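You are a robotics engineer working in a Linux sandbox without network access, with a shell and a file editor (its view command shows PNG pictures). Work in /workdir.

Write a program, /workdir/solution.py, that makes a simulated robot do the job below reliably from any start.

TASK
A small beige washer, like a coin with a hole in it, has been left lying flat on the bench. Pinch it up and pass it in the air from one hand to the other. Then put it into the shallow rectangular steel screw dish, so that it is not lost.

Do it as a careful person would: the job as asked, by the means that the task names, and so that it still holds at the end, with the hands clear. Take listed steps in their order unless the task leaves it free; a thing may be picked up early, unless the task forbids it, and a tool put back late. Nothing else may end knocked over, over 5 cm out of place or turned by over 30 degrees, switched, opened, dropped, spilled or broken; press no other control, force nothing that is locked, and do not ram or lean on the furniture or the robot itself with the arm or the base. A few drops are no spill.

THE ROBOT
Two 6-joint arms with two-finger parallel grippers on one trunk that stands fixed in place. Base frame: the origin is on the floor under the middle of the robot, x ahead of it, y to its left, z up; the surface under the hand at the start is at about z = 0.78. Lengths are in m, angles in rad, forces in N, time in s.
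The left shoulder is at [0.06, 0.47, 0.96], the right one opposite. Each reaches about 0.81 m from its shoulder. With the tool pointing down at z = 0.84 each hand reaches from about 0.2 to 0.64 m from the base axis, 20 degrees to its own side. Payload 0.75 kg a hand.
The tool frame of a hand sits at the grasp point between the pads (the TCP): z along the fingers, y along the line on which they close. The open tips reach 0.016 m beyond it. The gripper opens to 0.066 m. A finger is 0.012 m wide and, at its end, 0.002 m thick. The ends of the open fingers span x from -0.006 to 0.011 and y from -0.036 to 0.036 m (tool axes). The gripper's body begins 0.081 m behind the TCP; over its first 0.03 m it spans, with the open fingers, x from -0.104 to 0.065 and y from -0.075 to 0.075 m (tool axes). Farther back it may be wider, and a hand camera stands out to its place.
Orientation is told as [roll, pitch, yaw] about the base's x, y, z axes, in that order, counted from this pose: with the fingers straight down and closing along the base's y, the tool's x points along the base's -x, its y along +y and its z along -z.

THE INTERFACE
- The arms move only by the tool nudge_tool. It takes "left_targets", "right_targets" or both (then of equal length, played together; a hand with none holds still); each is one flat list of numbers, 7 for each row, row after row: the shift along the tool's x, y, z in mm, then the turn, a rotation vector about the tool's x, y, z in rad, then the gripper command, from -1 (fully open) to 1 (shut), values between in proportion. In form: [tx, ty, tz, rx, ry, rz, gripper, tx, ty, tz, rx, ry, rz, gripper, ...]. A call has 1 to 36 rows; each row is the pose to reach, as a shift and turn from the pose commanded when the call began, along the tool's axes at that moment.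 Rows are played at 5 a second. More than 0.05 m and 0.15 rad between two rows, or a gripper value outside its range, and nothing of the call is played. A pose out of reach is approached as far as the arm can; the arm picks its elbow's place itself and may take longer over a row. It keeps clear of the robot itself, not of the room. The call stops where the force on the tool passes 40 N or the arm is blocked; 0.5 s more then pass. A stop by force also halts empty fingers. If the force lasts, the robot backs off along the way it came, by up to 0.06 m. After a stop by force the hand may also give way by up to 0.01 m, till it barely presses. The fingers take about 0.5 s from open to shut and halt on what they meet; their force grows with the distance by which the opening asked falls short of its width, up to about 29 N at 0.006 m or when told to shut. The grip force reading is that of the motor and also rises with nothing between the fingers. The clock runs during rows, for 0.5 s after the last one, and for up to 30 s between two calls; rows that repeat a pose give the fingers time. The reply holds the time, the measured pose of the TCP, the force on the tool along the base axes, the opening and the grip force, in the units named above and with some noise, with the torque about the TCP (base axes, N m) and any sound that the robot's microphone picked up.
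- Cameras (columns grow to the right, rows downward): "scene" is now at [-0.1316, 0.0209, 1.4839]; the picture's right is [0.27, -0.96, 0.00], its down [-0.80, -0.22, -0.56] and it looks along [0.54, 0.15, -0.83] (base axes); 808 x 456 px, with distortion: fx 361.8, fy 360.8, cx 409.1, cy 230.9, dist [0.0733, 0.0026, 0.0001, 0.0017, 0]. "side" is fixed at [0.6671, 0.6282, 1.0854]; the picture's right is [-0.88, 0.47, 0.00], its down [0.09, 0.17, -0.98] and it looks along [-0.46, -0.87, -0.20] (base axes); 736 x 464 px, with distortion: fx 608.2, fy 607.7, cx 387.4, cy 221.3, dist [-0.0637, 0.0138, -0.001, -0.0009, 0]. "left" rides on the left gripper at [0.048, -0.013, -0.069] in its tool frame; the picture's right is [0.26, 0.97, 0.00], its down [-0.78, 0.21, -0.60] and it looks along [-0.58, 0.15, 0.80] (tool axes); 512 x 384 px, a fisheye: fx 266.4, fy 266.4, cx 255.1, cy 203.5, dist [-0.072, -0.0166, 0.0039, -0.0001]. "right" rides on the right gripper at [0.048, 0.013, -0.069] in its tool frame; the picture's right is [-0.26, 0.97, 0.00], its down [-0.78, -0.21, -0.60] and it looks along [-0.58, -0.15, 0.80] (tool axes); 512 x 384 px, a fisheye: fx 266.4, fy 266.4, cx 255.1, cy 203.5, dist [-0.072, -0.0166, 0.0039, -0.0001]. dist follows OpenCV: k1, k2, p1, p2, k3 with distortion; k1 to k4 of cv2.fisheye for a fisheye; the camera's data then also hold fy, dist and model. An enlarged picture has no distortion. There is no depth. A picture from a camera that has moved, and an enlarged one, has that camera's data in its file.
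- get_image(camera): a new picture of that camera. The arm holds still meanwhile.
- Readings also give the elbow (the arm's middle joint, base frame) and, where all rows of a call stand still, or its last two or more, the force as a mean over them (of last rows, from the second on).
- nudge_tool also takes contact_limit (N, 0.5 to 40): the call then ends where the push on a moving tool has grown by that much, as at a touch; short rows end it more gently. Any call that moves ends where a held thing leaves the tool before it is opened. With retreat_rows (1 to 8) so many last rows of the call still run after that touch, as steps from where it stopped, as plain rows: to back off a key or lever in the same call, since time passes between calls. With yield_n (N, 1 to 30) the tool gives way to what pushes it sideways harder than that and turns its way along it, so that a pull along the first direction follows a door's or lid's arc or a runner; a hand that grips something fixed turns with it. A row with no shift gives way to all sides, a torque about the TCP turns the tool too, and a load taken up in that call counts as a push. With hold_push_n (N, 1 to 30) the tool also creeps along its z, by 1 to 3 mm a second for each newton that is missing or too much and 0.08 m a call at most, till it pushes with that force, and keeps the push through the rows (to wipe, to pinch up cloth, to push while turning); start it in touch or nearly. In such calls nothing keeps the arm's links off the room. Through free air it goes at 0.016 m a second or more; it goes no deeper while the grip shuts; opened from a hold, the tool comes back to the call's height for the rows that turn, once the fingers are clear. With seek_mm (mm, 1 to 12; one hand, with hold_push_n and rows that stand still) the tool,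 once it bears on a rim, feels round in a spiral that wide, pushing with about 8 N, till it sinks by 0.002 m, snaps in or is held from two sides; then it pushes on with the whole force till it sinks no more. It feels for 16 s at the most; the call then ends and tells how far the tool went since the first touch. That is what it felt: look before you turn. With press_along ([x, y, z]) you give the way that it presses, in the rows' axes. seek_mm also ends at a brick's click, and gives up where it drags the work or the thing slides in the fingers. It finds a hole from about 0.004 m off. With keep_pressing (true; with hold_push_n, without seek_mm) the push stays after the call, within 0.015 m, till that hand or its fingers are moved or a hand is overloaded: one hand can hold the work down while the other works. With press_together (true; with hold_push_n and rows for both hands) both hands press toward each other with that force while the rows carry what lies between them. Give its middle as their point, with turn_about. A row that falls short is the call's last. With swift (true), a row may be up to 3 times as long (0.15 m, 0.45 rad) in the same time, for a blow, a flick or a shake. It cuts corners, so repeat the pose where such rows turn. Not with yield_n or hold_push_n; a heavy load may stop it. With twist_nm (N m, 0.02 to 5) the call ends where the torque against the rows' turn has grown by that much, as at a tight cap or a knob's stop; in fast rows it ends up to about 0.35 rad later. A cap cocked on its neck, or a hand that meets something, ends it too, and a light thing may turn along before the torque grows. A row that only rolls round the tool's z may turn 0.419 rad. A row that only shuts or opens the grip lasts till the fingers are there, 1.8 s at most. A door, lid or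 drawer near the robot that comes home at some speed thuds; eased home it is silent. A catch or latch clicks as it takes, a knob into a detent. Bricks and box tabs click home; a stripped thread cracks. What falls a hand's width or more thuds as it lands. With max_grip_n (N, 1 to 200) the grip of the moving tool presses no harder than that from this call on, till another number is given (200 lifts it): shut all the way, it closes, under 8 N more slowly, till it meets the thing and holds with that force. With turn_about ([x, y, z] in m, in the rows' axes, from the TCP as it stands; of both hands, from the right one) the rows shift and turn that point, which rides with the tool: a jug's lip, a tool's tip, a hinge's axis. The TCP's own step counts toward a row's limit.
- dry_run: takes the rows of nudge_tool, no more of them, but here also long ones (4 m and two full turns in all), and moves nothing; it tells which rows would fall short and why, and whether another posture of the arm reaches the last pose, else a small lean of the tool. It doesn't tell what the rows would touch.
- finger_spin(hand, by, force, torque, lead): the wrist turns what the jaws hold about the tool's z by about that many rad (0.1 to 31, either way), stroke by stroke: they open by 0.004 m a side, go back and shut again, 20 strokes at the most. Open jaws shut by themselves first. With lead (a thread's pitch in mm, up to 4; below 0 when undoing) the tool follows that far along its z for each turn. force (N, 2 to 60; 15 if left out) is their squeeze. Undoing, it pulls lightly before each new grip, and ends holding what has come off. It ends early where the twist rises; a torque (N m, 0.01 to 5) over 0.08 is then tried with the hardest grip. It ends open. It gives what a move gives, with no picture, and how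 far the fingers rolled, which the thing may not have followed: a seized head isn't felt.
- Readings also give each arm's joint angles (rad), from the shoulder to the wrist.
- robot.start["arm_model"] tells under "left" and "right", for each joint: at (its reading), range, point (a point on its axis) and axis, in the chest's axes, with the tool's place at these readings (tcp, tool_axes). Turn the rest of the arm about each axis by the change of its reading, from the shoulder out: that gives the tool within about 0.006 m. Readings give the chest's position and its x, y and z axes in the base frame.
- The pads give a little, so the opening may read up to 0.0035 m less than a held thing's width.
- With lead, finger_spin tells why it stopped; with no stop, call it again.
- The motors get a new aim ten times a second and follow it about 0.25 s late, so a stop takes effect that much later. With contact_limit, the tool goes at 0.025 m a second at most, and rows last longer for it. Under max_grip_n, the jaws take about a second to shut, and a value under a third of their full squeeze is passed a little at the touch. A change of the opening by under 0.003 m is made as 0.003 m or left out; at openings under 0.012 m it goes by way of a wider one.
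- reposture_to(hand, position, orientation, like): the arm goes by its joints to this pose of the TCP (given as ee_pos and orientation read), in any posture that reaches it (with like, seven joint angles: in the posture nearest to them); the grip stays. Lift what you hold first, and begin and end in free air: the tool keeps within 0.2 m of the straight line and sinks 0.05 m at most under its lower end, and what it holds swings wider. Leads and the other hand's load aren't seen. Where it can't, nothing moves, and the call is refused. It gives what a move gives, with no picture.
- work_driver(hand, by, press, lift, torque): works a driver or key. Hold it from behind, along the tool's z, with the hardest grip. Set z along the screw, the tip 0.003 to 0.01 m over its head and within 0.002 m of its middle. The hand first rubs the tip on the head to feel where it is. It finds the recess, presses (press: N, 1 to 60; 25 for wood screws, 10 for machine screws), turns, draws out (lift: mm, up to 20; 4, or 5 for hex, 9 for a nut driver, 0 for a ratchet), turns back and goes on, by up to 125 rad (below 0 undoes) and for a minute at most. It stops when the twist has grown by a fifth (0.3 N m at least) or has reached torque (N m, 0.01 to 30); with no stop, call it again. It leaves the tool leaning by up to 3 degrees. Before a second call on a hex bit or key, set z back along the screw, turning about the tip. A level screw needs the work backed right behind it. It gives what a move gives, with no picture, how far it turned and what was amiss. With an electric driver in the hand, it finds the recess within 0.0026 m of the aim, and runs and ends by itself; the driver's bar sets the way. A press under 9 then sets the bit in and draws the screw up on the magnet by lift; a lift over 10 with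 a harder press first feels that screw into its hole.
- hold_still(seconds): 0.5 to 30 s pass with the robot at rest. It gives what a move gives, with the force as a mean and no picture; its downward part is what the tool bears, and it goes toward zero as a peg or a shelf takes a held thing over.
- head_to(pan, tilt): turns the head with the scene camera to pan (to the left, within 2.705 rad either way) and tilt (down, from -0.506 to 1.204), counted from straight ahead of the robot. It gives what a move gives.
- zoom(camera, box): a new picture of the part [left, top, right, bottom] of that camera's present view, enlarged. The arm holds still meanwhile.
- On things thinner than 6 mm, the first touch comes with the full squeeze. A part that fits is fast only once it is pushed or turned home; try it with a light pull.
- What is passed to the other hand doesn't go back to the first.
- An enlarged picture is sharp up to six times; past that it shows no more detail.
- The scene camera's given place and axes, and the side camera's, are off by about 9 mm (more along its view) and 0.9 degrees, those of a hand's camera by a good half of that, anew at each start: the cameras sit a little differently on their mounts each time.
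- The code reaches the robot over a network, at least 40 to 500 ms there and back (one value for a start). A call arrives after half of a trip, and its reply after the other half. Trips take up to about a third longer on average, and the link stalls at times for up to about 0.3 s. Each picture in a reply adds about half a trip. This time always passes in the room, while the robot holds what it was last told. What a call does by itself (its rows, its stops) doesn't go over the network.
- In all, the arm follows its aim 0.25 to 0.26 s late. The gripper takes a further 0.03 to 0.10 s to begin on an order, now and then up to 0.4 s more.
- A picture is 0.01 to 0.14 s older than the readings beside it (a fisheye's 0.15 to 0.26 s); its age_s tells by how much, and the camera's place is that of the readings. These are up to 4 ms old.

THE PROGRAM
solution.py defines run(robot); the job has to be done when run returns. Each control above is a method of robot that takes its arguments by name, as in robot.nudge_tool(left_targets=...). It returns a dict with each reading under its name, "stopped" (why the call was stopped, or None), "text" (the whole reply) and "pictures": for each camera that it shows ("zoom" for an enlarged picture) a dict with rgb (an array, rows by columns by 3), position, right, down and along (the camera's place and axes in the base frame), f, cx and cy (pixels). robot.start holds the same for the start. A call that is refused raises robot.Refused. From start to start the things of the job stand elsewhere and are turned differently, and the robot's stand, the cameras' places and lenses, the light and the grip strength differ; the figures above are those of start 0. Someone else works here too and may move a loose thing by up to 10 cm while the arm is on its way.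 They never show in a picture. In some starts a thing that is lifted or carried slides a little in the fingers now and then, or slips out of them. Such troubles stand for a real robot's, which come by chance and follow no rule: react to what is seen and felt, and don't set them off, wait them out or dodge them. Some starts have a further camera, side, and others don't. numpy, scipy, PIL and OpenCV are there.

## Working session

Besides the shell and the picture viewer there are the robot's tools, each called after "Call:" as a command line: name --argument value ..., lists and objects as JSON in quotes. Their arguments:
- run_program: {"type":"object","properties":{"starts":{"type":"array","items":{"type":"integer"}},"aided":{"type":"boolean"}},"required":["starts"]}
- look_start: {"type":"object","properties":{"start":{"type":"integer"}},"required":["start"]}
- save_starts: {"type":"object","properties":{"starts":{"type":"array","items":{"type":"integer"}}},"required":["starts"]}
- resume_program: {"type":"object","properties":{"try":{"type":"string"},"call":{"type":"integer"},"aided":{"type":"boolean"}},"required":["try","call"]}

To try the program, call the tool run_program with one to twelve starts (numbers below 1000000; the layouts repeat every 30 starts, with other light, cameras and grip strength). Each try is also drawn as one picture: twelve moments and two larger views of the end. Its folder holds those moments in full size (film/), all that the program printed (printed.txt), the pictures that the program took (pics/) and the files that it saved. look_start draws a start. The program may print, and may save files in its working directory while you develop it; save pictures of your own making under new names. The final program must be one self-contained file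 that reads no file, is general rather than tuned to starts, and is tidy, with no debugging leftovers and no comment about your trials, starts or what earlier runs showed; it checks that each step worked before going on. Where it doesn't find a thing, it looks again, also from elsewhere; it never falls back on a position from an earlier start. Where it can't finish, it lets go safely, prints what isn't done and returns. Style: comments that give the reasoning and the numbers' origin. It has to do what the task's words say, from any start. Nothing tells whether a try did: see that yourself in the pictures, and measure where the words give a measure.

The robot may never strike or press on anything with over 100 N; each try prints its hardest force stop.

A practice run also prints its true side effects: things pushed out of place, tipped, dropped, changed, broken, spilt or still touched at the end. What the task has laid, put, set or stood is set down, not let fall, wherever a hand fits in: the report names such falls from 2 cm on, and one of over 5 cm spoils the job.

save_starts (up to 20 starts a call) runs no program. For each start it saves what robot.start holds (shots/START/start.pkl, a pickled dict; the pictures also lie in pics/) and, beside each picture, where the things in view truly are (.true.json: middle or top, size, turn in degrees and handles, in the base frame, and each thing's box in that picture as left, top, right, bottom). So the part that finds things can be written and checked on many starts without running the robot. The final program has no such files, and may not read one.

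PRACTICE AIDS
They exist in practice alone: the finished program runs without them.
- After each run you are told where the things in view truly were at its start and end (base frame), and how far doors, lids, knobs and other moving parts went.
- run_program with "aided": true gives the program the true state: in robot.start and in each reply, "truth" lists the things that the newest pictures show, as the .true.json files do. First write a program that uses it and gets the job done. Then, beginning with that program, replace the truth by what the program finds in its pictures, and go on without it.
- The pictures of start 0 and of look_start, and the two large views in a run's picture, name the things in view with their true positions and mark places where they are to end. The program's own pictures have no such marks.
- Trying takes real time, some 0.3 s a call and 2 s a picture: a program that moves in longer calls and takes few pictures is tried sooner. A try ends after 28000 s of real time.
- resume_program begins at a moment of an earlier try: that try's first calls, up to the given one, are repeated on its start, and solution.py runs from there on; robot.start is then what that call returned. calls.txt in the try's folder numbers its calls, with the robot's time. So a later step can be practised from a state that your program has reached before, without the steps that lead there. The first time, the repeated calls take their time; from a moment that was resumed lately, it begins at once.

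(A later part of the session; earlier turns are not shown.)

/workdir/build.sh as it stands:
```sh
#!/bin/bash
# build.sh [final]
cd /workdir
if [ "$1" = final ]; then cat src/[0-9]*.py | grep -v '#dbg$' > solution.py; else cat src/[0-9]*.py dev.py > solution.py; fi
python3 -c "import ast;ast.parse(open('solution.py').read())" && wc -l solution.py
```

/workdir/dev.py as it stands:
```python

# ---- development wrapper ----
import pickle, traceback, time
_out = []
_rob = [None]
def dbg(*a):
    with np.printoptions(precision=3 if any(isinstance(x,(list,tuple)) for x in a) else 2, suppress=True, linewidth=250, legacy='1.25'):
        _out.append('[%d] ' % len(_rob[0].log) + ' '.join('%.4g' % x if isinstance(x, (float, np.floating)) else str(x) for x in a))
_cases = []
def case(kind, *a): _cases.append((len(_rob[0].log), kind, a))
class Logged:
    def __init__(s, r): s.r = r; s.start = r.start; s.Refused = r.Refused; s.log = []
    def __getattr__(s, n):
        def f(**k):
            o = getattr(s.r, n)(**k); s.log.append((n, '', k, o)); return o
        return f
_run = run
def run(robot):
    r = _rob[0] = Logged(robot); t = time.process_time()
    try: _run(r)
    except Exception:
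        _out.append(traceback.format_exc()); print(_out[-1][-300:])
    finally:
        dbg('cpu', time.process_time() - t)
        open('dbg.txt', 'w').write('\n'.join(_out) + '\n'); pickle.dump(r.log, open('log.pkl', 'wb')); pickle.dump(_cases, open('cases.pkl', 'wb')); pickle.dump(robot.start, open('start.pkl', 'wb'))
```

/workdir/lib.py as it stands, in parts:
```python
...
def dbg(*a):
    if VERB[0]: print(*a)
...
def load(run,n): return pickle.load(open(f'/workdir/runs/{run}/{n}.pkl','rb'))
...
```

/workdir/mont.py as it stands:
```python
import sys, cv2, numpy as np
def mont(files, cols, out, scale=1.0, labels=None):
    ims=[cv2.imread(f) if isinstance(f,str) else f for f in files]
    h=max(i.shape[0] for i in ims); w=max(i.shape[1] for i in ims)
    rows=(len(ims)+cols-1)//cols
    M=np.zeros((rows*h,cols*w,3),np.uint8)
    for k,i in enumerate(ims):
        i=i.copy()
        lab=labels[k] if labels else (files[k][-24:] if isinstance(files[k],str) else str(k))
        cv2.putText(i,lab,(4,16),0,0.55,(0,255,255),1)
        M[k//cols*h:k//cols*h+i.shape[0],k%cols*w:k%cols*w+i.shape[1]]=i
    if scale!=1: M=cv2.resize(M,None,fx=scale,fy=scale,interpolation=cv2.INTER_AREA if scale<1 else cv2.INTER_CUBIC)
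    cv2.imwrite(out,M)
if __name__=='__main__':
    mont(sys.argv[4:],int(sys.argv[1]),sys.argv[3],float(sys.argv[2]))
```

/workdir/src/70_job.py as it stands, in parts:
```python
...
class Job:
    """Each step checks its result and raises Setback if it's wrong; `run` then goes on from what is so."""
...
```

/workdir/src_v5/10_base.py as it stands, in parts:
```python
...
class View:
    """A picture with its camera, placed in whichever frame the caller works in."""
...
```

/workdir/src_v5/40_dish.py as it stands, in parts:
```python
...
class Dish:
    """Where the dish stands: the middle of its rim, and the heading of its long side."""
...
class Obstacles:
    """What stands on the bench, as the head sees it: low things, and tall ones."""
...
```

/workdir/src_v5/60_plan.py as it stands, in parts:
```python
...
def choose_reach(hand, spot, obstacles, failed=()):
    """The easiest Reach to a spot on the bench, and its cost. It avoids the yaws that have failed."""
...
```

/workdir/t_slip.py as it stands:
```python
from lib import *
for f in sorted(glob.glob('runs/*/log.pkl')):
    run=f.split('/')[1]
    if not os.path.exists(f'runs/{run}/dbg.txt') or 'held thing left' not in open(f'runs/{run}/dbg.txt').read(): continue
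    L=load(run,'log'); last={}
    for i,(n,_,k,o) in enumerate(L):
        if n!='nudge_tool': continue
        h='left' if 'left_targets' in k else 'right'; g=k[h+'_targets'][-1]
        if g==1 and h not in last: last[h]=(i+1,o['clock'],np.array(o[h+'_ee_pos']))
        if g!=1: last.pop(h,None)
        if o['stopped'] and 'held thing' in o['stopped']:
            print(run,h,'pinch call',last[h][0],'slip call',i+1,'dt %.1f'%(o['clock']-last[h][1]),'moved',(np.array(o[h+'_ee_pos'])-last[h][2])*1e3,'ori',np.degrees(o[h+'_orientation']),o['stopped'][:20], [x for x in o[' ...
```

Call:
run_program --starts '[34,35,36,40,41,42,44,46,47,49,50,62]'

```text
start 34: the program ran to its end; ended at 122 s after 73 calls; force stops 0; side effects: none; picture: runs/019_start34/film.png
truly, at the start (base frame, m): washer middle [0.349, 0.01, 0.781], turned 24.0 degrees; screw dish top [0.54, -0.05, 0.783], turned -90.0 degrees; black test lead middle [0.399, 0.139, 0.789]; battery middle [0.35, -0.038, 0.787], turned -10.0 degrees; red test lead middle [0.367, 0.269, 0.793]; black meter plug middle [0.388, 0.308, 0.812], turned -84.0 degrees; red meter plug middle [0.401, 0.309, 0.812], turned -84.0 degrees; battery middle [0.35, -0.112, 0.787], turned 5.0 degrees; fork terminal middle [0.51, 0.242, 0.785], turned -90.0 degrees; multimeter dial middle [0.431, 0.338, 0.81], turned to 0.0 degrees (shut 0.0, open 324.0); fan rotor middle [0.447, -0.31, 0.885], turned to -0.0 degrees (shut 0.0, open 360.0); scorched fuse middle [0.371, -0.18, 0.783], turned -60.0 degrees; black test probe middle [0.561, 0.21, 0.785], turned -148.0 degrees; multimeter middle [0.436, 0.339, 0.794], turned -84.0 degrees; screw dish middle [0.54, -0.05, 0.787], turned -90.0 degrees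; fume fan switch middle [0.409, -0.265, 0.802], turned to -12.0 degrees (shut -12.0, open 12.0)
truly, at the end (base frame, m): washer middle [0.551, -0.048, 0.785], turned 26.0 degrees; screw dish top [0.54, -0.05, 0.783], turned -90.0 degrees; fan rotor middle [0.447, -0.31, 0.885], turned to -0.0 degrees (shut 0.0, open 360.0); black meter plug middle [0.388, 0.308, 0.812], turned -84.0 degrees; red meter plug middle [0.401, 0.309, 0.812], turned -84.0 degrees; red test lead middle [0.367, 0.269, 0.793]; fume fan middle [0.45, -0.31, 0.867], turned -90.0 degrees; fume fan switch middle [0.409, -0.265, 0.802], turned to -12.0 degrees (shut -12.0, open 12.0); multimeter dial middle [0.431, 0.338, 0.81], turned to 0.0 degrees (shut 0.0, open 324.0); red test probe middle [0.441, 0.385, 0.81], turned -91.0 degrees; fume fan plug middle [0.49, -0.453, 0.88], turned -180.0 degrees; multimeter middle [0.436, 0.339, 0.794], turned -84.0 degrees; scorched fuse middle [0.371, -0.18, 0.783], turned -60.0 degrees; black test lead middle [0.399, 0.139, 0.789]; battery middle [0.35, -0.112, 0.787], turned 5.0 degrees; fume fan cord middle [0.479, -0.42, 0.802]
truly, parts that move: multimeter dial turns from 0 (shut) to 324 (open) degrees: 0 at the start, 0 to 0 on the way, 0 at the end; fan rotor turns from 0 (shut) to 360 (open) degrees: -0 at the start, -0 to -0 on the way, -0 at the end; fume fan switch turns from -12 (shut) to 12 (open) degrees: -12 at the start, -12 to -12 on the way, -12 at the end; bench power supply switch turns from -12 (shut) to 12 (open) degrees: -12 at the start, -12 to -12 on the way, -12 at the end; soldering station switch turns from -12 (shut) to 12 (open) degrees: -12 at the start, -12 to -12 on the way, -12 at the end; voltage dial turns from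 0 (shut) to 270 (open) degrees: 0 at the start, 0 to 0 on the way, 0 at the end
Done: the washer was passed from hand to hand and lies in the dish.

start 35: the program ran to its end; ended at 143 s after 76 calls; force stops 0; side effects: none; picture: runs/019_start35/film.png
truly, at the start (base frame, m): washer middle [0.468, -0.11, 0.781], turned 157.0 degrees; screw dish top [0.49, 0.0, 0.783], turned -90.0 degrees; black test lead middle [0.349, 0.189, 0.789]; battery middle [0.3, 0.012, 0.787], turned -10.0 degrees; fan rotor middle [0.397, -0.26, 0.885], turned to -0.0 degrees (shut 0.0, open 360.0); battery middle [0.3, -0.062, 0.787], turned 5.0 degrees; screw dish middle [0.49, 0.0, 0.787], turned -90.0 degrees; fume fan middle [0.4, -0.26, 0.867], turned -90.0 degrees; red test lead middle [0.317, 0.319, 0.793]; fume fan switch middle [0.359, -0.215, 0.802], turned to -12.0 degrees (shut -12.0, open 12.0); scorched fuse middle [0.321, -0.13, 0.783], turned -60.0 degrees; black test probe middle [0.511, 0.26, 0.785], turned -148.0 degrees; fork terminal middle [0.46, 0.292, 0.785], turned -90.0 degrees; black meter plug middle [0.338, 0.358, 0.812], turned -84.0 degrees; red meter plug middle [0.351, 0.359, 0.812], turned -84.0 degrees; pliers middle [0.607, 0.135, 0.788], turned -98.0 degrees
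truly, at the end (base frame, m): washer middle [0.494, -0.009, 0.785], turned 131.0 degrees; screw dish top [0.491, 0.0, 0.783], turned -90.0 degrees; fan rotor middle [0.397, -0.26, 0.885], turned to -0.0 degrees (shut 0.0, open 360.0); black meter plug middle [0.338, 0.358, 0.812], turned -84.0 degrees; red meter plug middle [0.351, 0.359, 0.812], turned -84.0 degrees; fume fan middle [0.4, -0.26, 0.867], turned -90.0 degrees; fume fan plug middle [0.44, -0.403, 0.88], turned 180.0 degrees; red test lead middle [0.317, 0.319, 0.793]; multimeter dial middle [0.381, 0.388, 0.81], turned to 0.0 degrees (shut 0.0, open 324.0); fume fan switch middle [0.359, -0.215, 0.802], turned to -12.0 degrees (shut -12.0, open 12.0); black test lead middle [0.349, 0.189, 0.789]; red test probe middle [0.391, 0.435, 0.81], turned -91.0 degrees; multimeter middle [0.386, 0.389, 0.794], turned -84.0 degrees; fume fan cord middle [0.429, -0.37, 0.802]; scorched fuse middle [0.321, -0.13, 0.783], turned -60.0 degrees; fork terminal middle [0.46, 0.292, 0.785], turned -90.0 degrees
truly, parts that move: fan rotor turns from 0 (shut) to 360 (open) degrees: -0 at the start, -0 to -0 on the way, -0 at the end; fume fan switch turns from -12 (shut) to 12 (open) degrees: -12 at the start, -12 to -12 on the way, -12 at the end; multimeter dial turns from 0 (shut) to 324 (open) degrees: 0 at the start, 0 to 0 on the way, 0 at the end; bench power supply switch turns from -12 (shut) to 12 (open) degrees: -12 at the start, -12 to -12 on the way, -12 at the end; voltage dial turns from 0 (shut) to 270 (open) degrees: 0 at the start, 0 to 0 on the way, 0 at the end; temperature dial turns from 0 (shut) to 270 (open) degrees: 0 at the start, 0 to 0 on the way, 0 at the end; soldering station switch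 turns from -12 (shut) to 12 (open) degrees: -12 at the start, -12 to -12 on the way, -12 at the end
Done: the washer was passed from hand to hand and lies in the dish.

start 36: the program ran to its end; ended at 156 s after 74 calls; force stops 0; side effects: none; picture: runs/019_start36/film.png
truly, at the start (base frame, m): washer middle [0.419, 0.043, 0.781], turned -46.0 degrees; screw dish top [0.49, 0.0, 0.783], turned -90.0 degrees; fan rotor middle [0.397, -0.26, 0.885], turned to -0.0 degrees (shut 0.0, open 360.0); battery middle [0.3, -0.062, 0.787], turned 5.0 degrees; scorched fuse middle [0.321, -0.13, 0.783], turned -60.0 degrees; battery middle [0.3, 0.012, 0.787], turned -10.0 degrees; fume fan switch middle [0.359, -0.215, 0.802], turned to -12.0 degrees (shut -12.0, open 12.0); fume fan middle [0.4, -0.26, 0.867], turned -90.0 degrees; black test lead middle [0.349, 0.189, 0.789]; red test lead middle [0.317, 0.319, 0.793]; screw dish middle [0.49, 0.0, 0.787], turned -90.0 degrees; black meter plug middle [0.338, 0.358, 0.812], turned -84.0 degrees; red meter plug middle [0.351, 0.359, 0.812], turned -84.0 degrees; fume fan plug middle [0.44, -0.403, 0.88], turned 180.0 degrees; bench power supply switch middle [0.564, -0.224, 0.814], turned to -12.0 degrees (shut -12.0, open 12.0); fork terminal middle [0.46, 0.292, 0.785], turned -90.0 degrees
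truly, at the end (base frame, m): washer middle [0.491, 0.011, 0.785], turned 121.0 degrees; screw dish top [0.49, 0.0, 0.783], turned -90.0 degrees; fan rotor middle [0.397, -0.26, 0.885], turned to -0.0 degrees (shut 0.0, open 360.0); black meter plug middle [0.338, 0.358, 0.812], turned -84.0 degrees; fume fan middle [0.4, -0.26, 0.867], turned -90.0 degrees; red meter plug middle [0.351, 0.359, 0.812], turned -84.0 degrees; fume fan plug middle [0.44, -0.403, 0.88], turned 180.0 degrees; red test lead middle [0.317, 0.319, 0.793]; multimeter dial middle [0.381, 0.388, 0.81], turned to 0.0 degrees (shut 0.0, open 324.0); fume fan switch middle [0.359, -0.215, 0.802], turned to -12.0 degrees (shut -12.0, open 12.0); red test probe middle [0.391, 0.435, 0.81], turned -91.0 degrees; multimeter middle [0.386, 0.389, 0.794], turned -84.0 degrees; black test lead middle [0.349, 0.189, 0.789]; fume fan cord middle [0.429, -0.37, 0.802]; scorched fuse middle [0.321, -0.13, 0.783], turned -60.0 degrees; fork terminal middle [0.46, 0.292, 0.785], turned -90.0 degrees
truly, parts that move: fan rotor turns from 0 (shut) to 360 (open) degrees: -0 at the start, -0 to -0 on the way, -0 at the end; fume fan switch turns from -12 (shut) to 12 (open) degrees: -12 at the start, -12 to -12 on the way, -12 at the end; bench power supply switch turns from -12 (shut) to 12 (open) degrees: -12 at the start, -12 to -12 on the way, -12 at the end; multimeter dial turns from 0 (shut) to 324 (open) degrees: 0 at the start, 0 to 0 on the way, 0 at the end; soldering station switch turns from -12 (shut) to 12 (open) degrees: -12 at the start, -12 to -12 on the way, -12 at the end
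Done: the washer was passed from hand to hand and lies in the dish.

start 40: the program ran to its end; ended at 151 s after 79 calls; force stops 0; side effects: none; picture: runs/019_start40/film.png
truly, at the start (base frame, m): washer middle [0.464, 0.06, 0.781], turned 10.0 degrees; screw dish top [0.54, 0.05, 0.783], turned -90.0 degrees; fan rotor middle [0.447, -0.21, 0.885], turned to -0.0 degrees (shut 0.0, open 360.0); fume fan middle [0.45, -0.21, 0.867], turned -90.0 degrees; fume fan switch middle [0.409, -0.165, 0.802], turned to -12.0 degrees (shut -12.0, open 12.0); scorched fuse middle [0.371, -0.08, 0.783], turned -60.0 degrees; black test lead middle [0.399, 0.239, 0.789]; battery middle [0.35, -0.012, 0.787], turned 5.0 degrees; battery middle [0.35, 0.062, 0.787], turned -10.0 degrees; red test lead middle [0.367, 0.369, 0.793]; black meter plug middle [0.388, 0.408, 0.812], turned -84.0 degrees; red meter plug middle [0.401, 0.409, 0.812], turned -84.0 degrees; fume fan plug middle [0.49, -0.353, 0.88], turned 180.0 degrees; fork terminal middle [0.51, 0.342, 0.785], turned -90.0 degrees; black test probe middle [0.561, 0.31, 0.785], turned -148.0 degrees; fume fan cord middle [0.479, -0.32, 0.802]
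truly, at the end (base frame, m): washer middle [0.55, 0.05, 0.785], turned 117.0 degrees; screw dish top [0.541, 0.051, 0.783], turned -90.0 degrees; fan rotor middle [0.447, -0.21, 0.885], turned to -0.0 degrees (shut 0.0, open 360.0); fume fan plug middle [0.49, -0.353, 0.88], turned 180.0 degrees; black meter plug middle [0.388, 0.408, 0.812], turned -84.0 degrees; red test lead middle [0.367, 0.369, 0.793]; red meter plug middle [0.401, 0.409, 0.812], turned -84.0 degrees; fume fan middle [0.45, -0.21, 0.867], turned -90.0 degrees; black test lead middle [0.399, 0.239, 0.789]; fume fan switch middle [0.409, -0.165, 0.802], turned to -12.0 degrees (shut -12.0, open 12.0); multimeter dial middle [0.431, 0.438, 0.81], turned to 0.0 degrees (shut 0.0, open 324.0); fume fan cord middle [0.479, -0.32, 0.802]; multimeter middle [0.436, 0.439, 0.794], turned -84.0 degrees; red test probe middle [0.441, 0.485, 0.81], turned -91.0 degrees; battery middle [0.35, 0.062, 0.787], turned -10.0 degrees; scorched fuse middle [0.371, -0.08, 0.783], turned -60.0 degrees
truly, parts that move: fan rotor turns from 0 (shut) to 360 (open) degrees: -0 at the start, -0 to -0 on the way, -0 at the end; fume fan switch turns from -12 (shut) to 12 (open) degrees: -12 at the start, -12 to -12 on the way, -12 at the end; bench power supply switch turns from -12 (shut) to 12 (open) degrees: -12 at the start, -12 to -12 on the way, -12 at the end; multimeter dial turns from 0 (shut) to 324 (open) degrees: 0 at the start, 0 to 0 on the way, 0 at the end; voltage dial turns from 0 (shut) to 270 (open) degrees: 0 at the start, 0 to 0 on the way, 0 at the end; soldering station switch turns from -12 (shut) to 12 (open) degrees: -12 at the start, -12 to -12 on the way, -12 at the end; temperature dial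 turns from 0 (shut) to 270 (open) degrees: 0 at the start, 0 to 0 on the way, 0 at the end
Done: the washer was passed from hand to hand and lies in the dish.

start 41: the program ran to its end; ended at 144 s after 76 calls; force stops 0; side effects: none; picture: runs/019_start41/film.png
truly, at the start (base frame, m): washer middle [0.318, 0.064, 0.781], turned 134.0 degrees; screw dish top [0.44, 0.0, 0.783], turned -90.0 degrees; fan rotor middle [0.347, -0.26, 0.885], turned to -0.0 degrees (shut 0.0, open 360.0); fume fan middle [0.35, -0.26, 0.867], turned -90.0 degrees; scorched fuse middle [0.271, -0.13, 0.783], turned -60.0 degrees; battery middle [0.25, -0.062, 0.787], turned 5.0 degrees; fume fan switch middle [0.309, -0.215, 0.802], turned to -12.0 degrees (shut -12.0, open 12.0); screw dish middle [0.44, 0.0, 0.787], turned -90.0 degrees; battery middle [0.25, 0.012, 0.787], turned -10.0 degrees; black test lead middle [0.299, 0.189, 0.789]; bench power supply switch middle [0.514, -0.224, 0.814], turned to -12.0 degrees (shut -12.0, open 12.0); black meter plug middle [0.288, 0.358, 0.812], turned -84.0 degrees; red meter plug middle [0.301, 0.359, 0.812], turned -84.0 degrees; red test lead middle [0.267, 0.319, 0.793]; fork terminal middle [0.41, 0.292, 0.785], turned -90.0 degrees; voltage dial middle [0.506, -0.278, 0.813], turned to 0.0 degrees (shut 0.0, open 270.0)
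truly, at the end (base frame, m): washer middle [0.436, 0.006, 0.785], turned -61.0 degrees; screw dish top [0.44, 0.0, 0.783], turned -90.0 degrees; fan rotor middle [0.347, -0.26, 0.885], turned to -0.0 degrees (shut 0.0, open 360.0); fume fan plug middle [0.39, -0.403, 0.88], turned 180.0 degrees; fume fan middle [0.35, -0.26, 0.867], turned -90.0 degrees; black meter plug middle [0.288, 0.358, 0.812], turned -84.0 degrees; red meter plug middle [0.301, 0.359, 0.812], turned -84.0 degrees; red test lead middle [0.267, 0.319, 0.793]; multimeter dial middle [0.331, 0.388, 0.81], turned to 0.0 degrees (shut 0.0, open 324.0); fume fan switch middle [0.309, -0.215, 0.802], turned to -12.0 degrees (shut -12.0, open 12.0); red test probe middle [0.341, 0.435, 0.81], turned -91.0 degrees; multimeter middle [0.336, 0.389, 0.794], turned -84.0 degrees; black test lead middle [0.299, 0.189, 0.789]; fume fan cord middle [0.379, -0.37, 0.802]; fork terminal middle [0.41, 0.292, 0.785], turned -90.0 degrees; scorched fuse middle [0.271, -0.13, 0.783], turned -60.0 degrees
truly, parts that move: fan rotor turns from 0 (shut) to 360 (open) degrees: -0 at the start, -0 to -0 on the way, -0 at the end; fume fan switch turns from -12 (shut) to 12 (open) degrees: -12 at the start, -12 to -12 on the way, -12 at the end; bench power supply switch turns from -12 (shut) to 12 (open) degrees: -12 at the start, -12 to -12 on the way, -12 at the end; voltage dial turns from 0 (shut) to 270 (open) degrees: 0 at the start, 0 to 0 on the way, 0 at the end; multimeter dial turns from 0 (shut) to 324 (open) degrees: 0 at the start, 0 to 0 on the way, 0 at the end; lighter lever slides from 0 (shut) to 3 (open) mm: -0 at the start, -0 to -0 on the way, -0 at the end; soldering station switch turns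 from -12 (shut) to 12 (open) degrees: -12 at the start, -12 to -12 on the way, -12 at the end
Done: the washer was passed from hand to hand and lies in the dish.

start 42: the program ran to its end; ended at 131 s after 73 calls; force stops 0; side effects: none; picture: runs/019_start42/film.png
truly, at the start (base frame, m): washer middle [0.31, -0.192, 0.781], turned 170.0 degrees; screw dish top [0.44, -0.05, 0.783], turned -90.0 degrees; fan rotor middle [0.347, -0.31, 0.885], turned to -0.0 degrees (shut 0.0, open 360.0); fume fan plug middle [0.39, -0.453, 0.88], turned -180.0 degrees; fume fan middle [0.35, -0.31, 0.867], turned -90.0 degrees; screw dish middle [0.44, -0.05, 0.787], turned -90.0 degrees; battery middle [0.25, -0.038, 0.787], turned -10.0 degrees; black test lead middle [0.299, 0.139, 0.789]; battery middle [0.25, -0.112, 0.787], turned 5.0 degrees; fume fan cord middle [0.379, -0.42, 0.802]; voltage dial middle [0.506, -0.328, 0.813], turned to 0.0 degrees (shut 0.0, open 270.0); fume fan switch middle [0.309, -0.265, 0.802], turned to -12.0 degrees (shut -12.0, open 12.0); bench power supply switch middle [0.514, -0.274, 0.814], turned to -12.0 degrees (shut -12.0, open 12.0); scorched fuse middle [0.271, -0.18, 0.783], turned -60.0 degrees; pliers middle [0.557, 0.085, 0.788], turned -98.0 degrees; bench power supply middle [0.572, -0.31, 0.835], turned -90.0 degrees
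truly, at the end (base frame, m): washer middle [0.447, -0.056, 0.785], turned 118.0 degrees; screw dish top [0.441, -0.049, 0.783], turned -90.0 degrees; fan rotor middle [0.347, -0.31, 0.885], turned to -0.0 degrees (shut 0.0, open 360.0); fume fan middle [0.35, -0.31, 0.867], turned -90.0 degrees; black meter plug middle [0.288, 0.308, 0.812], turned -84.0 degrees; red meter plug middle [0.301, 0.309, 0.812], turned -84.0 degrees; fume fan plug middle [0.39, -0.453, 0.88], turned -180.0 degrees; multimeter dial middle [0.331, 0.338, 0.81], turned to 0.0 degrees (shut 0.0, open 324.0); fume fan switch middle [0.309, -0.265, 0.802], turned to -12.0 degrees (shut -12.0, open 12.0); red test lead middle [0.267, 0.269, 0.793]; red test probe middle [0.341, 0.385, 0.81], turned -91.0 degrees; multimeter middle [0.336, 0.339, 0.794], turned -84.0 degrees; scorched fuse middle [0.271, -0.18, 0.783], turned -60.0 degrees; fume fan cord middle [0.379, -0.42, 0.802]; black test lead middle [0.299, 0.139, 0.789]; fork terminal middle [0.41, 0.242, 0.785], turned -90.0 degrees
truly, parts that move: fan rotor turns from 0 (shut) to 360 (open) degrees: -0 at the start, -0 to -0 on the way, -0 at the end; voltage dial turns from 0 (shut) to 270 (open) degrees: 0 at the start, 0 to 0 on the way, 0 at the end; fume fan switch turns from -12 (shut) to 12 (open) degrees: -12 at the start, -12 to -12 on the way, -12 at the end; bench power supply switch turns from -12 (shut) to 12 (open) degrees: -12 at the start, -12 to -12 on the way, -12 at the end; multimeter dial turns from 0 (shut) to 324 (open) degrees: 0 at the start, 0 to 0 on the way, 0 at the end; soldering station switch turns from -12 (shut) to 12 (open) degrees: -12 at the start, -12 to -12 on the way, -12 at the end
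Done: the washer was passed from hand to hand and lies in the dish.

start 44: the program ran to its end; ended at 199 s after 116 calls; force stops 0; side effects: none; picture: runs/019_start44/film.png
truly, at the start (base frame, m): washer middle [0.315, 0.032, 0.781], turned -45.0 degrees; screw dish top [0.44, 0.05, 0.783], turned -90.0 degrees; fan rotor middle [0.347, -0.21, 0.885], turned to -0.0 degrees (shut 0.0, open 360.0); fume fan middle [0.35, -0.21, 0.867], turned -90.0 degrees; fume fan switch middle [0.309, -0.165, 0.802], turned to -12.0 degrees (shut -12.0, open 12.0); scorched fuse middle [0.271, -0.08, 0.783], turned -60.0 degrees; battery middle [0.25, -0.012, 0.787], turned 5.0 degrees; black test lead middle [0.299, 0.239, 0.789]; screw dish middle [0.44, 0.05, 0.787], turned -90.0 degrees; battery middle [0.25, 0.062, 0.787], turned -10.0 degrees; black test probe middle [0.461, 0.31, 0.785], turned -148.0 degrees; bench power supply switch middle [0.514, -0.174, 0.814], turned to -12.0 degrees (shut -12.0, open 12.0); fork terminal middle [0.41, 0.342, 0.785], turned -90.0 degrees; voltage dial middle [0.506, -0.228, 0.813], turned to 0.0 degrees (shut 0.0, open 270.0); red test lead middle [0.267, 0.369, 0.793]; red meter plug middle [0.301, 0.409, 0.812], turned -84.0 degrees
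truly, at the end (base frame, m): washer middle [0.448, 0.052, 0.785], turned 55.0 degrees; screw dish top [0.441, 0.051, 0.783], turned -90.0 degrees; fan rotor middle [0.347, -0.21, 0.885], turned to -0.0 degrees (shut 0.0, open 360.0); fume fan plug middle [0.39, -0.353, 0.88], turned -180.0 degrees; fume fan middle [0.35, -0.21, 0.867], turned -90.0 degrees; black meter plug middle [0.288, 0.408, 0.812], turned -84.0 degrees; red meter plug middle [0.301, 0.409, 0.812], turned -84.0 degrees; red test lead middle [0.267, 0.369, 0.793]; black test lead middle [0.299, 0.239, 0.789]; fume fan cord middle [0.379, -0.32, 0.802]; multimeter dial middle [0.331, 0.438, 0.81], turned to 0.0 degrees (shut 0.0, open 324.0); fume fan switch middle [0.309, -0.165, 0.802], turned to -12.0 degrees (shut -12.0, open 12.0); multimeter middle [0.336, 0.439, 0.794], turned -84.0 degrees; red test probe middle [0.341, 0.485, 0.81], turned -91.0 degrees; fork terminal middle [0.41, 0.342, 0.785], turned -90.0 degrees; black test probe middle [0.461, 0.31, 0.785], turned -148.0 degrees
truly, parts that move: fan rotor turns from 0 (shut) to 360 (open) degrees: -0 at the start, -0 to -0 on the way, -0 at the end; fume fan switch turns from -12 (shut) to 12 (open) degrees: -12 at the start, -12 to -12 on the way, -12 at the end; bench power supply switch turns from -12 (shut) to 12 (open) degrees: -12 at the start, -12 to -12 on the way, -12 at the end; voltage dial turns from 0 (shut) to 270 (open) degrees: 0 at the start, 0 to 0 on the way, 0 at the end; multimeter dial turns from 0 (shut) to 324 (open) degrees: 0 at the start, 0 to 0 on the way, 0 at the end; temperature dial turns from 0 (shut) to 270 (open) degrees: 0 at the start, 0 to 0 on the way, 0 at the end; soldering station switch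 turns from -12 (shut) to 12 (open) degrees: -12 at the start, -12 to -12 on the way, -12 at the end
Setback: the washer is no longer where it was.
Setback: the right arm didn't finish its move (stopped in row 5 (right hand): the held thing left the tool; the commanded pose is now the measured one).
Done: the washer was passed from hand to hand and lies in the dish.

start 46: the program ran to its end; ended at 134 s after 72 calls; force stops 0; side effects: none; picture: runs/019_start46/film.png
truly, at the start (base frame, m): washer middle [0.341, 0.112, 0.781], turned 100.0 degrees; screw dish top [0.49, 0.05, 0.783], turned -90.0 degrees; fan rotor middle [0.397, -0.21, 0.885], turned to -0.0 degrees (shut 0.0, open 360.0); scorched fuse middle [0.321, -0.08, 0.783], turned -60.0 degrees; fume fan switch middle [0.359, -0.165, 0.802], turned to -12.0 degrees (shut -12.0, open 12.0); battery middle [0.3, -0.012, 0.787], turned 5.0 degrees; fume fan middle [0.4, -0.21, 0.867], turned -90.0 degrees; battery middle [0.3, 0.062, 0.787], turned -10.0 degrees; red meter plug middle [0.351, 0.409, 0.812], turned -84.0 degrees; black meter plug middle [0.338, 0.408, 0.812], turned -84.0 degrees; multimeter dial middle [0.381, 0.438, 0.81], turned to 0.0 degrees (shut 0.0, open 324.0); red test lead middle [0.317, 0.369, 0.793]; fork terminal middle [0.46, 0.342, 0.785], turned -90.0 degrees; screw dish middle [0.49, 0.05, 0.787], turned -90.0 degrees; black test lead middle [0.349, 0.239, 0.789]; multimeter middle [0.386, 0.439, 0.794], turned -84.0 degrees
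truly, at the end (base frame, m): washer middle [0.5, 0.05, 0.785], turned -27.0 degrees; screw dish top [0.492, 0.048, 0.783], turned -90.0 degrees; fan rotor middle [0.397, -0.21, 0.885], turned to -0.0 degrees (shut 0.0, open 360.0); fume fan plug middle [0.44, -0.353, 0.88], turned 180.0 degrees; black meter plug middle [0.338, 0.408, 0.812], turned -84.0 degrees; red meter plug middle [0.351, 0.409, 0.812], turned -84.0 degrees; red test lead middle [0.317, 0.369, 0.793]; fume fan middle [0.4, -0.21, 0.867], turned -90.0 degrees; black test lead middle [0.349, 0.239, 0.789]; multimeter dial middle [0.381, 0.438, 0.81], turned to 0.0 degrees (shut 0.0, open 324.0); fume fan switch middle [0.359, -0.165, 0.802], turned to -12.0 degrees (shut -12.0, open 12.0); fume fan cord middle [0.429, -0.32, 0.802]; multimeter middle [0.386, 0.439, 0.794], turned -84.0 degrees; red test probe middle [0.391, 0.485, 0.81], turned -91.0 degrees; fork terminal middle [0.46, 0.342, 0.785], turned -90.0 degrees; battery middle [0.3, 0.062, 0.787], turned -10.0 degrees
truly, parts that move: fan rotor turns from 0 (shut) to 360 (open) degrees: -0 at the start, -0 to -0 on the way, -0 at the end; fume fan switch turns from -12 (shut) to 12 (open) degrees: -12 at the start, -12 to -12 on the way, -12 at the end; multimeter dial turns from 0 (shut) to 324 (open) degrees: 0 at the start, 0 to 0 on the way, 0 at the end; bench power supply switch turns from -12 (shut) to 12 (open) degrees: -12 at the start, -12 to -12 on the way, -12 at the end; voltage dial turns from 0 (shut) to 270 (open) degrees: 0 at the start, 0 to 0 on the way, 0 at the end; soldering station switch turns from -12 (shut) to 12 (open) degrees: -12 at the start, -12 to -12 on the way, -12 at the end; temperature dial turns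 from 0 (shut) to 270 (open) degrees: 0 at the start, 0 to 0 on the way, 0 at the end
Done: the washer was passed from hand to hand and lies in the dish.

start 47: the program ran to its end; ended at 146 s after 74 calls; force stops 0; side effects: none; picture: runs/019_start47/film.png
truly, at the start (base frame, m): washer middle [0.372, -0.128, 0.781], turned 76.0 degrees; screw dish top [0.49, 0.0, 0.783], turned -90.0 degrees; fan rotor middle [0.397, -0.26, 0.885], turned to -0.0 degrees (shut 0.0, open 360.0); fume fan middle [0.4, -0.26, 0.867], turned -90.0 degrees; fume fan switch middle [0.359, -0.215, 0.802], turned to -12.0 degrees (shut -12.0, open 12.0); battery middle [0.3, 0.012, 0.787], turned -10.0 degrees; scorched fuse middle [0.321, -0.13, 0.783], turned -60.0 degrees; battery middle [0.3, -0.062, 0.787], turned 5.0 degrees; black test lead middle [0.349, 0.189, 0.789]; fume fan plug middle [0.44, -0.403, 0.88], turned 180.0 degrees; fume fan cord middle [0.429, -0.37, 0.802]; screw dish middle [0.49, 0.0, 0.787], turned -90.0 degrees; bench power supply switch middle [0.564, -0.224, 0.814], turned to -12.0 degrees (shut -12.0, open 12.0); voltage dial middle [0.556, -0.278, 0.813], turned to 0.0 degrees (shut 0.0, open 270.0); red test lead middle [0.317, 0.319, 0.793]; bench power supply middle [0.622, -0.26, 0.835], turned -90.0 degrees
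truly, at the end (base frame, m): washer middle [0.486, -0.018, 0.785], turned -152.0 degrees; screw dish top [0.488, -0.002, 0.783], turned -90.0 degrees; fan rotor middle [0.397, -0.26, 0.885], turned to -0.0 degrees (shut 0.0, open 360.0); black meter plug middle [0.338, 0.358, 0.812], turned -84.0 degrees; fume fan plug middle [0.44, -0.403, 0.88], turned 180.0 degrees; red meter plug middle [0.351, 0.359, 0.812], turned -84.0 degrees; fume fan middle [0.4, -0.26, 0.867], turned -90.0 degrees; red test lead middle [0.317, 0.319, 0.793]; multimeter dial middle [0.381, 0.388, 0.81], turned to 0.0 degrees (shut 0.0, open 324.0); fume fan switch middle [0.359, -0.215, 0.802], turned to -12.0 degrees (shut -12.0, open 12.0); red test probe middle [0.391, 0.435, 0.81], turned -91.0 degrees; multimeter middle [0.386, 0.389, 0.794], turned -84.0 degrees; black test lead middle [0.349, 0.189, 0.789]; fume fan cord middle [0.429, -0.37, 0.802]; scorched fuse middle [0.321, -0.13, 0.783], turned -60.0 degrees; fork terminal middle [0.46, 0.292, 0.785], turned -90.0 degrees
truly, parts that move: fan rotor turns from 0 (shut) to 360 (open) degrees: -0 at the start, -0 to -0 on the way, -0 at the end; fume fan switch turns from -12 (shut) to 12 (open) degrees: -12 at the start, -12 to -12 on the way, -12 at the end; bench power supply switch turns from -12 (shut) to 12 (open) degrees: -12 at the start, -12 to -12 on the way, -12 at the end; voltage dial turns from 0 (shut) to 270 (open) degrees: 0 at the start, 0 to 0 on the way, 0 at the end; multimeter dial turns from 0 (shut) to 324 (open) degrees: 0 at the start, 0 to 0 on the way, 0 at the end; soldering station switch turns from -12 (shut) to 12 (open) degrees: -12 at the start, -12 to -12 on the way, -12 at the end
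Done: the washer was passed from hand to hand and lies in the dish.

start 49: the program ran to its end; ended at 147 s after 76 calls; force stops 0; side effects: none; picture: runs/019_start49/film.png
truly, at the start (base frame, m): washer middle [0.363, -0.135, 0.781], turned -179.0 degrees; screw dish top [0.49, 0.0, 0.783], turned -90.0 degrees; fan rotor middle [0.397, -0.26, 0.885], turned to -0.0 degrees (shut 0.0, open 360.0); fume fan middle [0.4, -0.26, 0.867], turned -90.0 degrees; fume fan plug middle [0.44, -0.403, 0.88], turned 180.0 degrees; fume fan switch middle [0.359, -0.215, 0.802], turned to -12.0 degrees (shut -12.0, open 12.0); battery middle [0.3, 0.012, 0.787], turned -10.0 degrees; battery middle [0.3, -0.062, 0.787], turned 5.0 degrees; fume fan cord middle [0.429, -0.37, 0.802]; black test lead middle [0.349, 0.189, 0.789]; scorched fuse middle [0.321, -0.13, 0.783], turned -60.0 degrees; voltage dial middle [0.556, -0.278, 0.813], turned to 0.0 degrees (shut 0.0, open 270.0); screw dish middle [0.49, 0.0, 0.787], turned -90.0 degrees; bench power supply switch middle [0.564, -0.224, 0.814], turned to -12.0 degrees (shut -12.0, open 12.0); red test lead middle [0.317, 0.319, 0.793]; bench power supply middle [0.622, -0.26, 0.835], turned -90.0 degrees
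truly, at the end (base frame, m): washer middle [0.492, -0.008, 0.785], turned 90.0 degrees; screw dish top [0.49, 0.0, 0.783], turned -90.0 degrees; fan rotor middle [0.397, -0.26, 0.885], turned to -0.0 degrees (shut 0.0, open 360.0); fume fan plug middle [0.44, -0.403, 0.88], turned 180.0 degrees; black meter plug middle [0.338, 0.358, 0.812], turned -84.0 degrees; fume fan middle [0.4, -0.26, 0.867], turned -90.0 degrees; red meter plug middle [0.351, 0.359, 0.812], turned -84.0 degrees; red test lead middle [0.317, 0.319, 0.793]; fume fan switch middle [0.359, -0.215, 0.802], turned to -12.0 degrees (shut -12.0, open 12.0); multimeter dial middle [0.381, 0.388, 0.81], turned to 0.0 degrees (shut 0.0, open 324.0); black test lead middle [0.349, 0.189, 0.789]; red test probe middle [0.391, 0.435, 0.81], turned -91.0 degrees; multimeter middle [0.386, 0.389, 0.794], turned -84.0 degrees; fume fan cord middle [0.429, -0.37, 0.802]; scorched fuse middle [0.321, -0.13, 0.783], turned -60.0 degrees; fork terminal middle [0.46, 0.292, 0.785], turned -90.0 degrees
truly, parts that move: fan rotor turns from 0 (shut) to 360 (open) degrees: -0 at the start, -0 to -0 on the way, -0 at the end; fume fan switch turns from -12 (shut) to 12 (open) degrees: -12 at the start, -12 to -12 on the way, -12 at the end; voltage dial turns from 0 (shut) to 270 (open) degrees: 0 at the start, 0 to 0 on the way, 0 at the end; bench power supply switch turns from -12 (shut) to 12 (open) degrees: -12 at the start, -12 to -12 on the way, -12 at the end; multimeter dial turns from 0 (shut) to 324 (open) degrees: 0 at the start, 0 to 0 on the way, 0 at the end; soldering station switch turns from -12 (shut) to 12 (open) degrees: -12 at the start, -12 to -12 on the way, -12 at the end
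Done: the washer was passed from hand to hand and lies in the dish.

start 50: the program ran to its end; ended at 159 s after 77 calls; force stops 0; side effects: none; picture: runs/019_start50/film.png
truly, at the start (base frame, m): washer middle [0.412, 0.038, 0.781], turned -53.0 degrees; screw dish top [0.49, 0.0, 0.783], turned -90.0 degrees; black test lead middle [0.349, 0.189, 0.789]; fan rotor middle [0.397, -0.26, 0.885], turned to -0.0 degrees (shut 0.0, open 360.0); black test probe middle [0.511, 0.26, 0.785], turned -148.0 degrees; fork terminal middle [0.46, 0.292, 0.785], turned -90.0 degrees; red test lead middle [0.317, 0.319, 0.793]; red meter plug middle [0.351, 0.359, 0.812], turned -84.0 degrees; black meter plug middle [0.338, 0.358, 0.812], turned -84.0 degrees; battery middle [0.3, 0.012, 0.787], turned -10.0 degrees; fume fan middle [0.4, -0.26, 0.867], turned -90.0 degrees; scorched fuse middle [0.321, -0.13, 0.783], turned -60.0 degrees; battery middle [0.3, -0.062, 0.787], turned 5.0 degrees; fume fan switch middle [0.359, -0.215, 0.802], turned to -12.0 degrees (shut -12.0, open 12.0); screw dish middle [0.49, 0.0, 0.787], turned -90.0 degrees; multimeter dial middle [0.381, 0.388, 0.81], turned to 0.0 degrees (shut 0.0, open 324.0)
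truly, at the end (base frame, m): washer middle [0.499, 0.005, 0.785], turned 149.0 degrees; screw dish top [0.492, -0.002, 0.783], turned -90.0 degrees; fan rotor middle [0.397, -0.26, 0.885], turned to -0.0 degrees (shut 0.0, open 360.0); black meter plug middle [0.338, 0.358, 0.812], turned -84.0 degrees; red meter plug middle [0.351, 0.359, 0.812], turned -84.0 degrees; fume fan middle [0.4, -0.26, 0.867], turned -90.0 degrees; fume fan plug middle [0.44, -0.403, 0.88], turned 180.0 degrees; red test lead middle [0.317, 0.319, 0.793]; multimeter dial middle [0.381, 0.388, 0.81], turned to 0.0 degrees (shut 0.0, open 324.0); fume fan switch middle [0.359, -0.215, 0.802], turned to -12.0 degrees (shut -12.0, open 12.0); red test probe middle [0.391, 0.435, 0.81], turned -91.0 degrees; multimeter middle [0.386, 0.389, 0.794], turned -84.0 degrees; black test lead middle [0.349, 0.189, 0.789]; fume fan cord middle [0.429, -0.37, 0.802]; scorched fuse middle [0.321, -0.13, 0.783], turned -60.0 degrees; fork terminal middle [0.46, 0.292, 0.785], turned -90.0 degrees
truly, parts that move: fan rotor turns from 0 (shut) to 360 (open) degrees: -0 at the start, -0 to -0 on the way, -0 at the end; fume fan switch turns from -12 (shut) to 12 (open) degrees: -12 at the start, -12 to -12 on the way, -12 at the end; multimeter dial turns from 0 (shut) to 324 (open) degrees: 0 at the start, 0 to 0 on the way, 0 at the end; bench power supply switch turns from -12 (shut) to 12 (open) degrees: -12 at the start, -12 to -12 on the way, -12 at the end; voltage dial turns from 0 (shut) to 270 (open) degrees: 0 at the start, 0 to 0 on the way, 0 at the end; soldering station switch turns from -12 (shut) to 12 (open) degrees: -12 at the start, -12 to -12 on the way, -12 at the end
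Done: the washer was passed from hand to hand and lies in the dish.

start 62: the program ran to its end; ended at 128 s after 72 calls; force stops 0; side effects: none; picture: runs/019_start62/film.png
truly, at the start (base frame, m): washer middle [0.379, 0.011, 0.781], turned -48.0 degrees; screw dish top [0.49, 0.0, 0.783], turned -90.0 degrees; fan rotor middle [0.397, -0.26, 0.885], turned to -0.0 degrees (shut 0.0, open 360.0); fume fan middle [0.4, -0.26, 0.867], turned -90.0 degrees; fume fan switch middle [0.359, -0.215, 0.802], turned to -12.0 degrees (shut -12.0, open 12.0); black test lead middle [0.349, 0.189, 0.789]; scorched fuse middle [0.321, -0.13, 0.783], turned -60.0 degrees; battery middle [0.3, 0.012, 0.787], turned -10.0 degrees; battery middle [0.3, -0.062, 0.787], turned 5.0 degrees; red test lead middle [0.317, 0.319, 0.793]; fume fan plug middle [0.44, -0.403, 0.88], turned 180.0 degrees; screw dish middle [0.49, 0.0, 0.787], turned -90.0 degrees; black meter plug middle [0.338, 0.358, 0.812], turned -84.0 degrees; red meter plug middle [0.351, 0.359, 0.812], turned -84.0 degrees; black test probe middle [0.511, 0.26, 0.785], turned -148.0 degrees; fork terminal middle [0.46, 0.292, 0.785], turned -90.0 degrees
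truly, at the end (base frame, m): washer middle [0.498, 0.003, 0.785], turned -74.0 degrees; screw dish top [0.491, -0.001, 0.783], turned -90.0 degrees; fan rotor middle [0.397, -0.26, 0.885], turned to -0.0 degrees (shut 0.0, open 360.0); black meter plug middle [0.338, 0.358, 0.812], turned -84.0 degrees; red meter plug middle [0.351, 0.359, 0.812], turned -84.0 degrees; fume fan middle [0.4, -0.26, 0.867], turned -90.0 degrees; fume fan plug middle [0.44, -0.403, 0.88], turned 180.0 degrees; red test lead middle [0.317, 0.319, 0.793]; multimeter dial middle [0.381, 0.388, 0.81], turned to 0.0 degrees (shut 0.0, open 324.0); fume fan switch middle [0.359, -0.215, 0.802], turned to -12.0 degrees (shut -12.0, open 12.0); red test probe middle [0.391, 0.435, 0.81], turned -91.0 degrees; multimeter middle [0.386, 0.389, 0.794], turned -84.0 degrees; black test lead middle [0.349, 0.189, 0.789]; fume fan cord middle [0.429, -0.37, 0.802]; scorched fuse middle [0.321, -0.13, 0.783], turned -60.0 degrees; fork terminal middle [0.46, 0.292, 0.785], turned -90.0 degrees
truly, parts that move: fan rotor turns from 0 (shut) to 360 (open) degrees: -0 at the start, -0 to -0 on the way, -0 at the end; fume fan switch turns from -12 (shut) to 12 (open) degrees: -12 at the start, -12 to -12 on the way, -12 at the end; multimeter dial turns from 0 (shut) to 324 (open) degrees: 0 at the start, 0 to 0 on the way, 0 at the end; bench power supply switch turns from -12 (shut) to 12 (open) degrees: -12 at the start, -12 to -12 on the way, -12 at the end; voltage dial turns from 0 (shut) to 270 (open) degrees: 0 at the start, 0 to 0 on the way, 0 at the end; soldering station switch turns from -12 (shut) to 12 (open) degrees: -12 at the start, -12 to -12 on the way, -12 at the end
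Done: the washer was passed from hand to hand and lies in the dish.
```

```bash
cd /workdir; rm -rf src_v5; cp -r src src_v5; ./build.sh; ls runs | tail -3; ./brief.sh 019 | cut -c1-330; python3 t_slip.py | tail -1
```

```text
1411 solution.py
019_start49
019_start50
019_start62
== runs/019_start34
5:S1.39/0.50 0.91 25:L[0.1 0.1 1.1] -5 45:M[-0.5 0.5 0.3] D0.89 d0.82 d0.62 down-27 d0.87
== runs/019_start35
5:S1.85/0.57 0.89 29:L[-0.6 0.8 0.7] -5 38:SLID[-2.8, 0.0, 0.4] 49:M[-1.0 0.6 -0.7] D0.95 d0.62 d0.56 down-31 d0.65
== runs/019_start36
5:S1.72/0.62 0.86 28:L[-0.7 0.3 0.6] -5 37:SLID[2.1 , 0.0, 0.1] 48:M[-0.2 -1.0 -0.0] D0.81 d0.57 d0.48 down-29 d0.66
== runs/019_start40
5:S1.51/0.53 0.78 32:L[-1.2 -0.1 0.2] -30 41:SLID[ 3.5, 0.0, -1.9] 52:M[-0.5 -0.9 0.2] D0.85 d0.70 d0.58 down-28 d0.59
== runs/019_start41
5:S1.34/0.48 0.92 29:L[-0.3 0.9 0.8] 0 49:M[ 0.4 0.5 -0.7] D0.95 d0.71 d0.58 down-30 d0.88
== runs/019_start42
5:S1.59/0.61 0.74 26:L[-0.9 -0.7 -0.7] 25 46:M[ 1.3 -0.1 -0.9] 51:SLID[-1.8, 0.0, -0.7] D0.83 d0.54 d0.49 down-33 d0.59
== runs/019_start44
5:S1.46/0.55 0.86 23:SETBACK the washer is no longer where it was 28:S1.52/0.53 0.86 40:L[-0.7 1.1 1.0] 5 47:STOP stopped in row 5 (right hand): the held thing left the tool; the  47:SETBACK the right arm didn't finish its move (stopped in row 5 (right  48:retake left True [ 2.2 25.7 0.0 -0.8 0.2 2. ] 49:retake right True [ 0.2 
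== runs/019_start46
5:S1.61/0.60 0.91 25:L[-0.7 0.5 0.9] 0 45:M[ 0.5 0.3 -0.1] D0.89 d0.69 d0.54 down-28 d0.64
== runs/019_start47
5:S1.48/0.51 0.86 25:L[-1.0 0.3 1.1 ] 10 45:M[-3.2 -1.1 0.0] 47:M[ 0.1 0.2 -0.5] D0.82 d0.49 d0.49 down-27 d0.60
== runs/019_start49
5:S1.76/0.65 0.68 27:L[ 0.0 -0.2 0.8] 15 36:SLID[2.1, 0.0, 0.3] 47:M[-3.1 -0.5 -0.1] 49:M[ 0.3 1.0 -0.7] D0.79 d0.55 d0.53 down-30 d0.59
== runs/019_start50
5:S1.35/0.50 0.82 28:L[-1.4 -0.8 0.7 ] -10 48:M[ 1.4 -1.3 -0.0] 50:M[ 0.4 0.5 -0.8] D0.91 d0.64 d0.51 down-32 d0.75
== runs/019_start62
5:S1.50/0.54 0.84 25:L[-1.8 0.3 1.1] -10 45:M[0.7 1.4 0.5] D0.92 d0.65 d0.51 down-31 d0.80
019_start44 right pinch call 44 slip call 47 dt 8.4 moved [  9.7   6.2 113.3] ori [ 1.49 -0.29 60.91] stopped in row 5 (ri ['heard: thud']
```

```bash
cd /workdir; python3 - <<'E'
import re,glob,numpy as np
for f in sorted(glob.glob('runs/*/dbg.txt')):
    t=open(f).read()
    s=re.findall(r'\] survey .*\)\] \S+ \[([^\]]*)\]',t); d=re.findall(r'\] dish (\S+) \[([^\]]*)\]',t)
    if s and d:
        a=np.array(s[0].split(),float); b=np.array(d[-1][1].split(),float)
        if np.linalg.norm((a-b)[:2])>30: print(f.split('/')[1],a,[ (x[0],x[1]) for x in d])
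E
cat > t_env.py <<'E'
from lib import *
D=pickle.load(open('dishes.pkl','rb'))
class R: pass
run='016_start20'; d=[x for x in D if x[0]==run and x[2]=='survey'][0]; v=View(d[3])
r=R(); r.start=load(run,'start'); J=Job(r); h=J.hands[int(sys.argv[1])]
print(h.name,'cols y',np.arange(-0.15,0.16,0.05))
for x in (0.39,0.44,0.49,0.54,0.59,0.64):
    row=[]
    for y in np.arange(-0.15,0.16,0.05):
        dish=Dish(np.array([x,y,0.794]),np.pi/2); ob=Obstacles(v,dish); ob.distances[1][:]=1; ob.distances[0][:]=1
        c,re=choose_reach(h,dish.floor,ob); row.append('%5.1f/%3.0f'%(c,np.degrees(re.lean)) if re else '     none')
    print(x,*row,flush=True)
E
(python3 t_env.py 0 > v/n1.txt & python3 t_env.py 1 > v/n2.txt; wait); cat v/n1.txt v/n2.txt
```

```text
009_start3 [0.491 0.005 0.794] [('0.8754', '490.85 -12.06 788.  '), ('0.6949', '489.35 -10.56 794.  ')]
010_start7 [ 0.461 -0.021  0.794] [('0.8504', '499.5  -6.  770. '), ('0.6032', '495.  -9. 776.'), ('0.5312', '447.01  -6.13 788.  ')]
015_start19 [489. -30. 794.] [('0.8502', '489.96   8.04 790.  '), ('0.7949', '490.07   9.72 792.  ')]
016_start26 [474.   -7.5 794. ] [('0.8399', '445.32   9.37 792.  ')]
017_start31 [463.5   0.  794. ] [('0.6185', '496.5   0.  794. ')]
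018_start13 [460.5  64.5 794. ] [('0.7311', '434.44  48.7  792.  ')]
018_start7 [462.  -22.5 794. ] [('0.7383', '495.43  -4.06 788.  '), ('0.8647', '492.95  -2.91 780.  ')]
left cols y [-0.15 -0.1  -0.05  0.    0.05  0.1   0.15]
0.39   8.4/-40   3.4/-30   1.4/-20   0.6/-10   0.1/ -5   0.0/  0   0.0/  0
0.44      none   5.8/-35   2.7/-25   1.3/-20   0.3/-10   0.1/ -5   0.0/  0
0.49      none  11.6/-40   4.5/-35   2.2/-25   1.0/-15   0.3/-10   0.1/ -5
0.54      none      none   9.6/-40   4.3/-35   2.2/-25   1.3/-20   0.7/-15
0.59      none      none      none   9.8/-40   4.7/-35   2.9/-25   1.4/-20
0.64      none      none      none      none  12.2/-40   6.3/-35   3.7/-30
right cols y [-0.15 -0.1  -0.05  0.    0.05  0.1   0.15]
0.39   0.0/  0   0.0/  0   0.1/ -5   0.6/-10   1.4/-20   3.4/-30   8.4/-40
0.44   0.0/  0   0.1/ -5   0.3/-10   1.3/-20   2.7/-25   5.8/-35      none
0.49   0.1/ -5   0.3/-10   1.0/-15   2.2/-25   4.5/-35  11.6/-40      none
0.54   0.7/-15   1.3/-20   2.2/-25   4.3/-35   9.6/-40      none      none
0.59   1.4/-20   2.9/-25   4.7/-35   9.8/-40      none      none      none
0.64   3.7/-30   6.3/-35  12.2/-40      none      none      none      none
```

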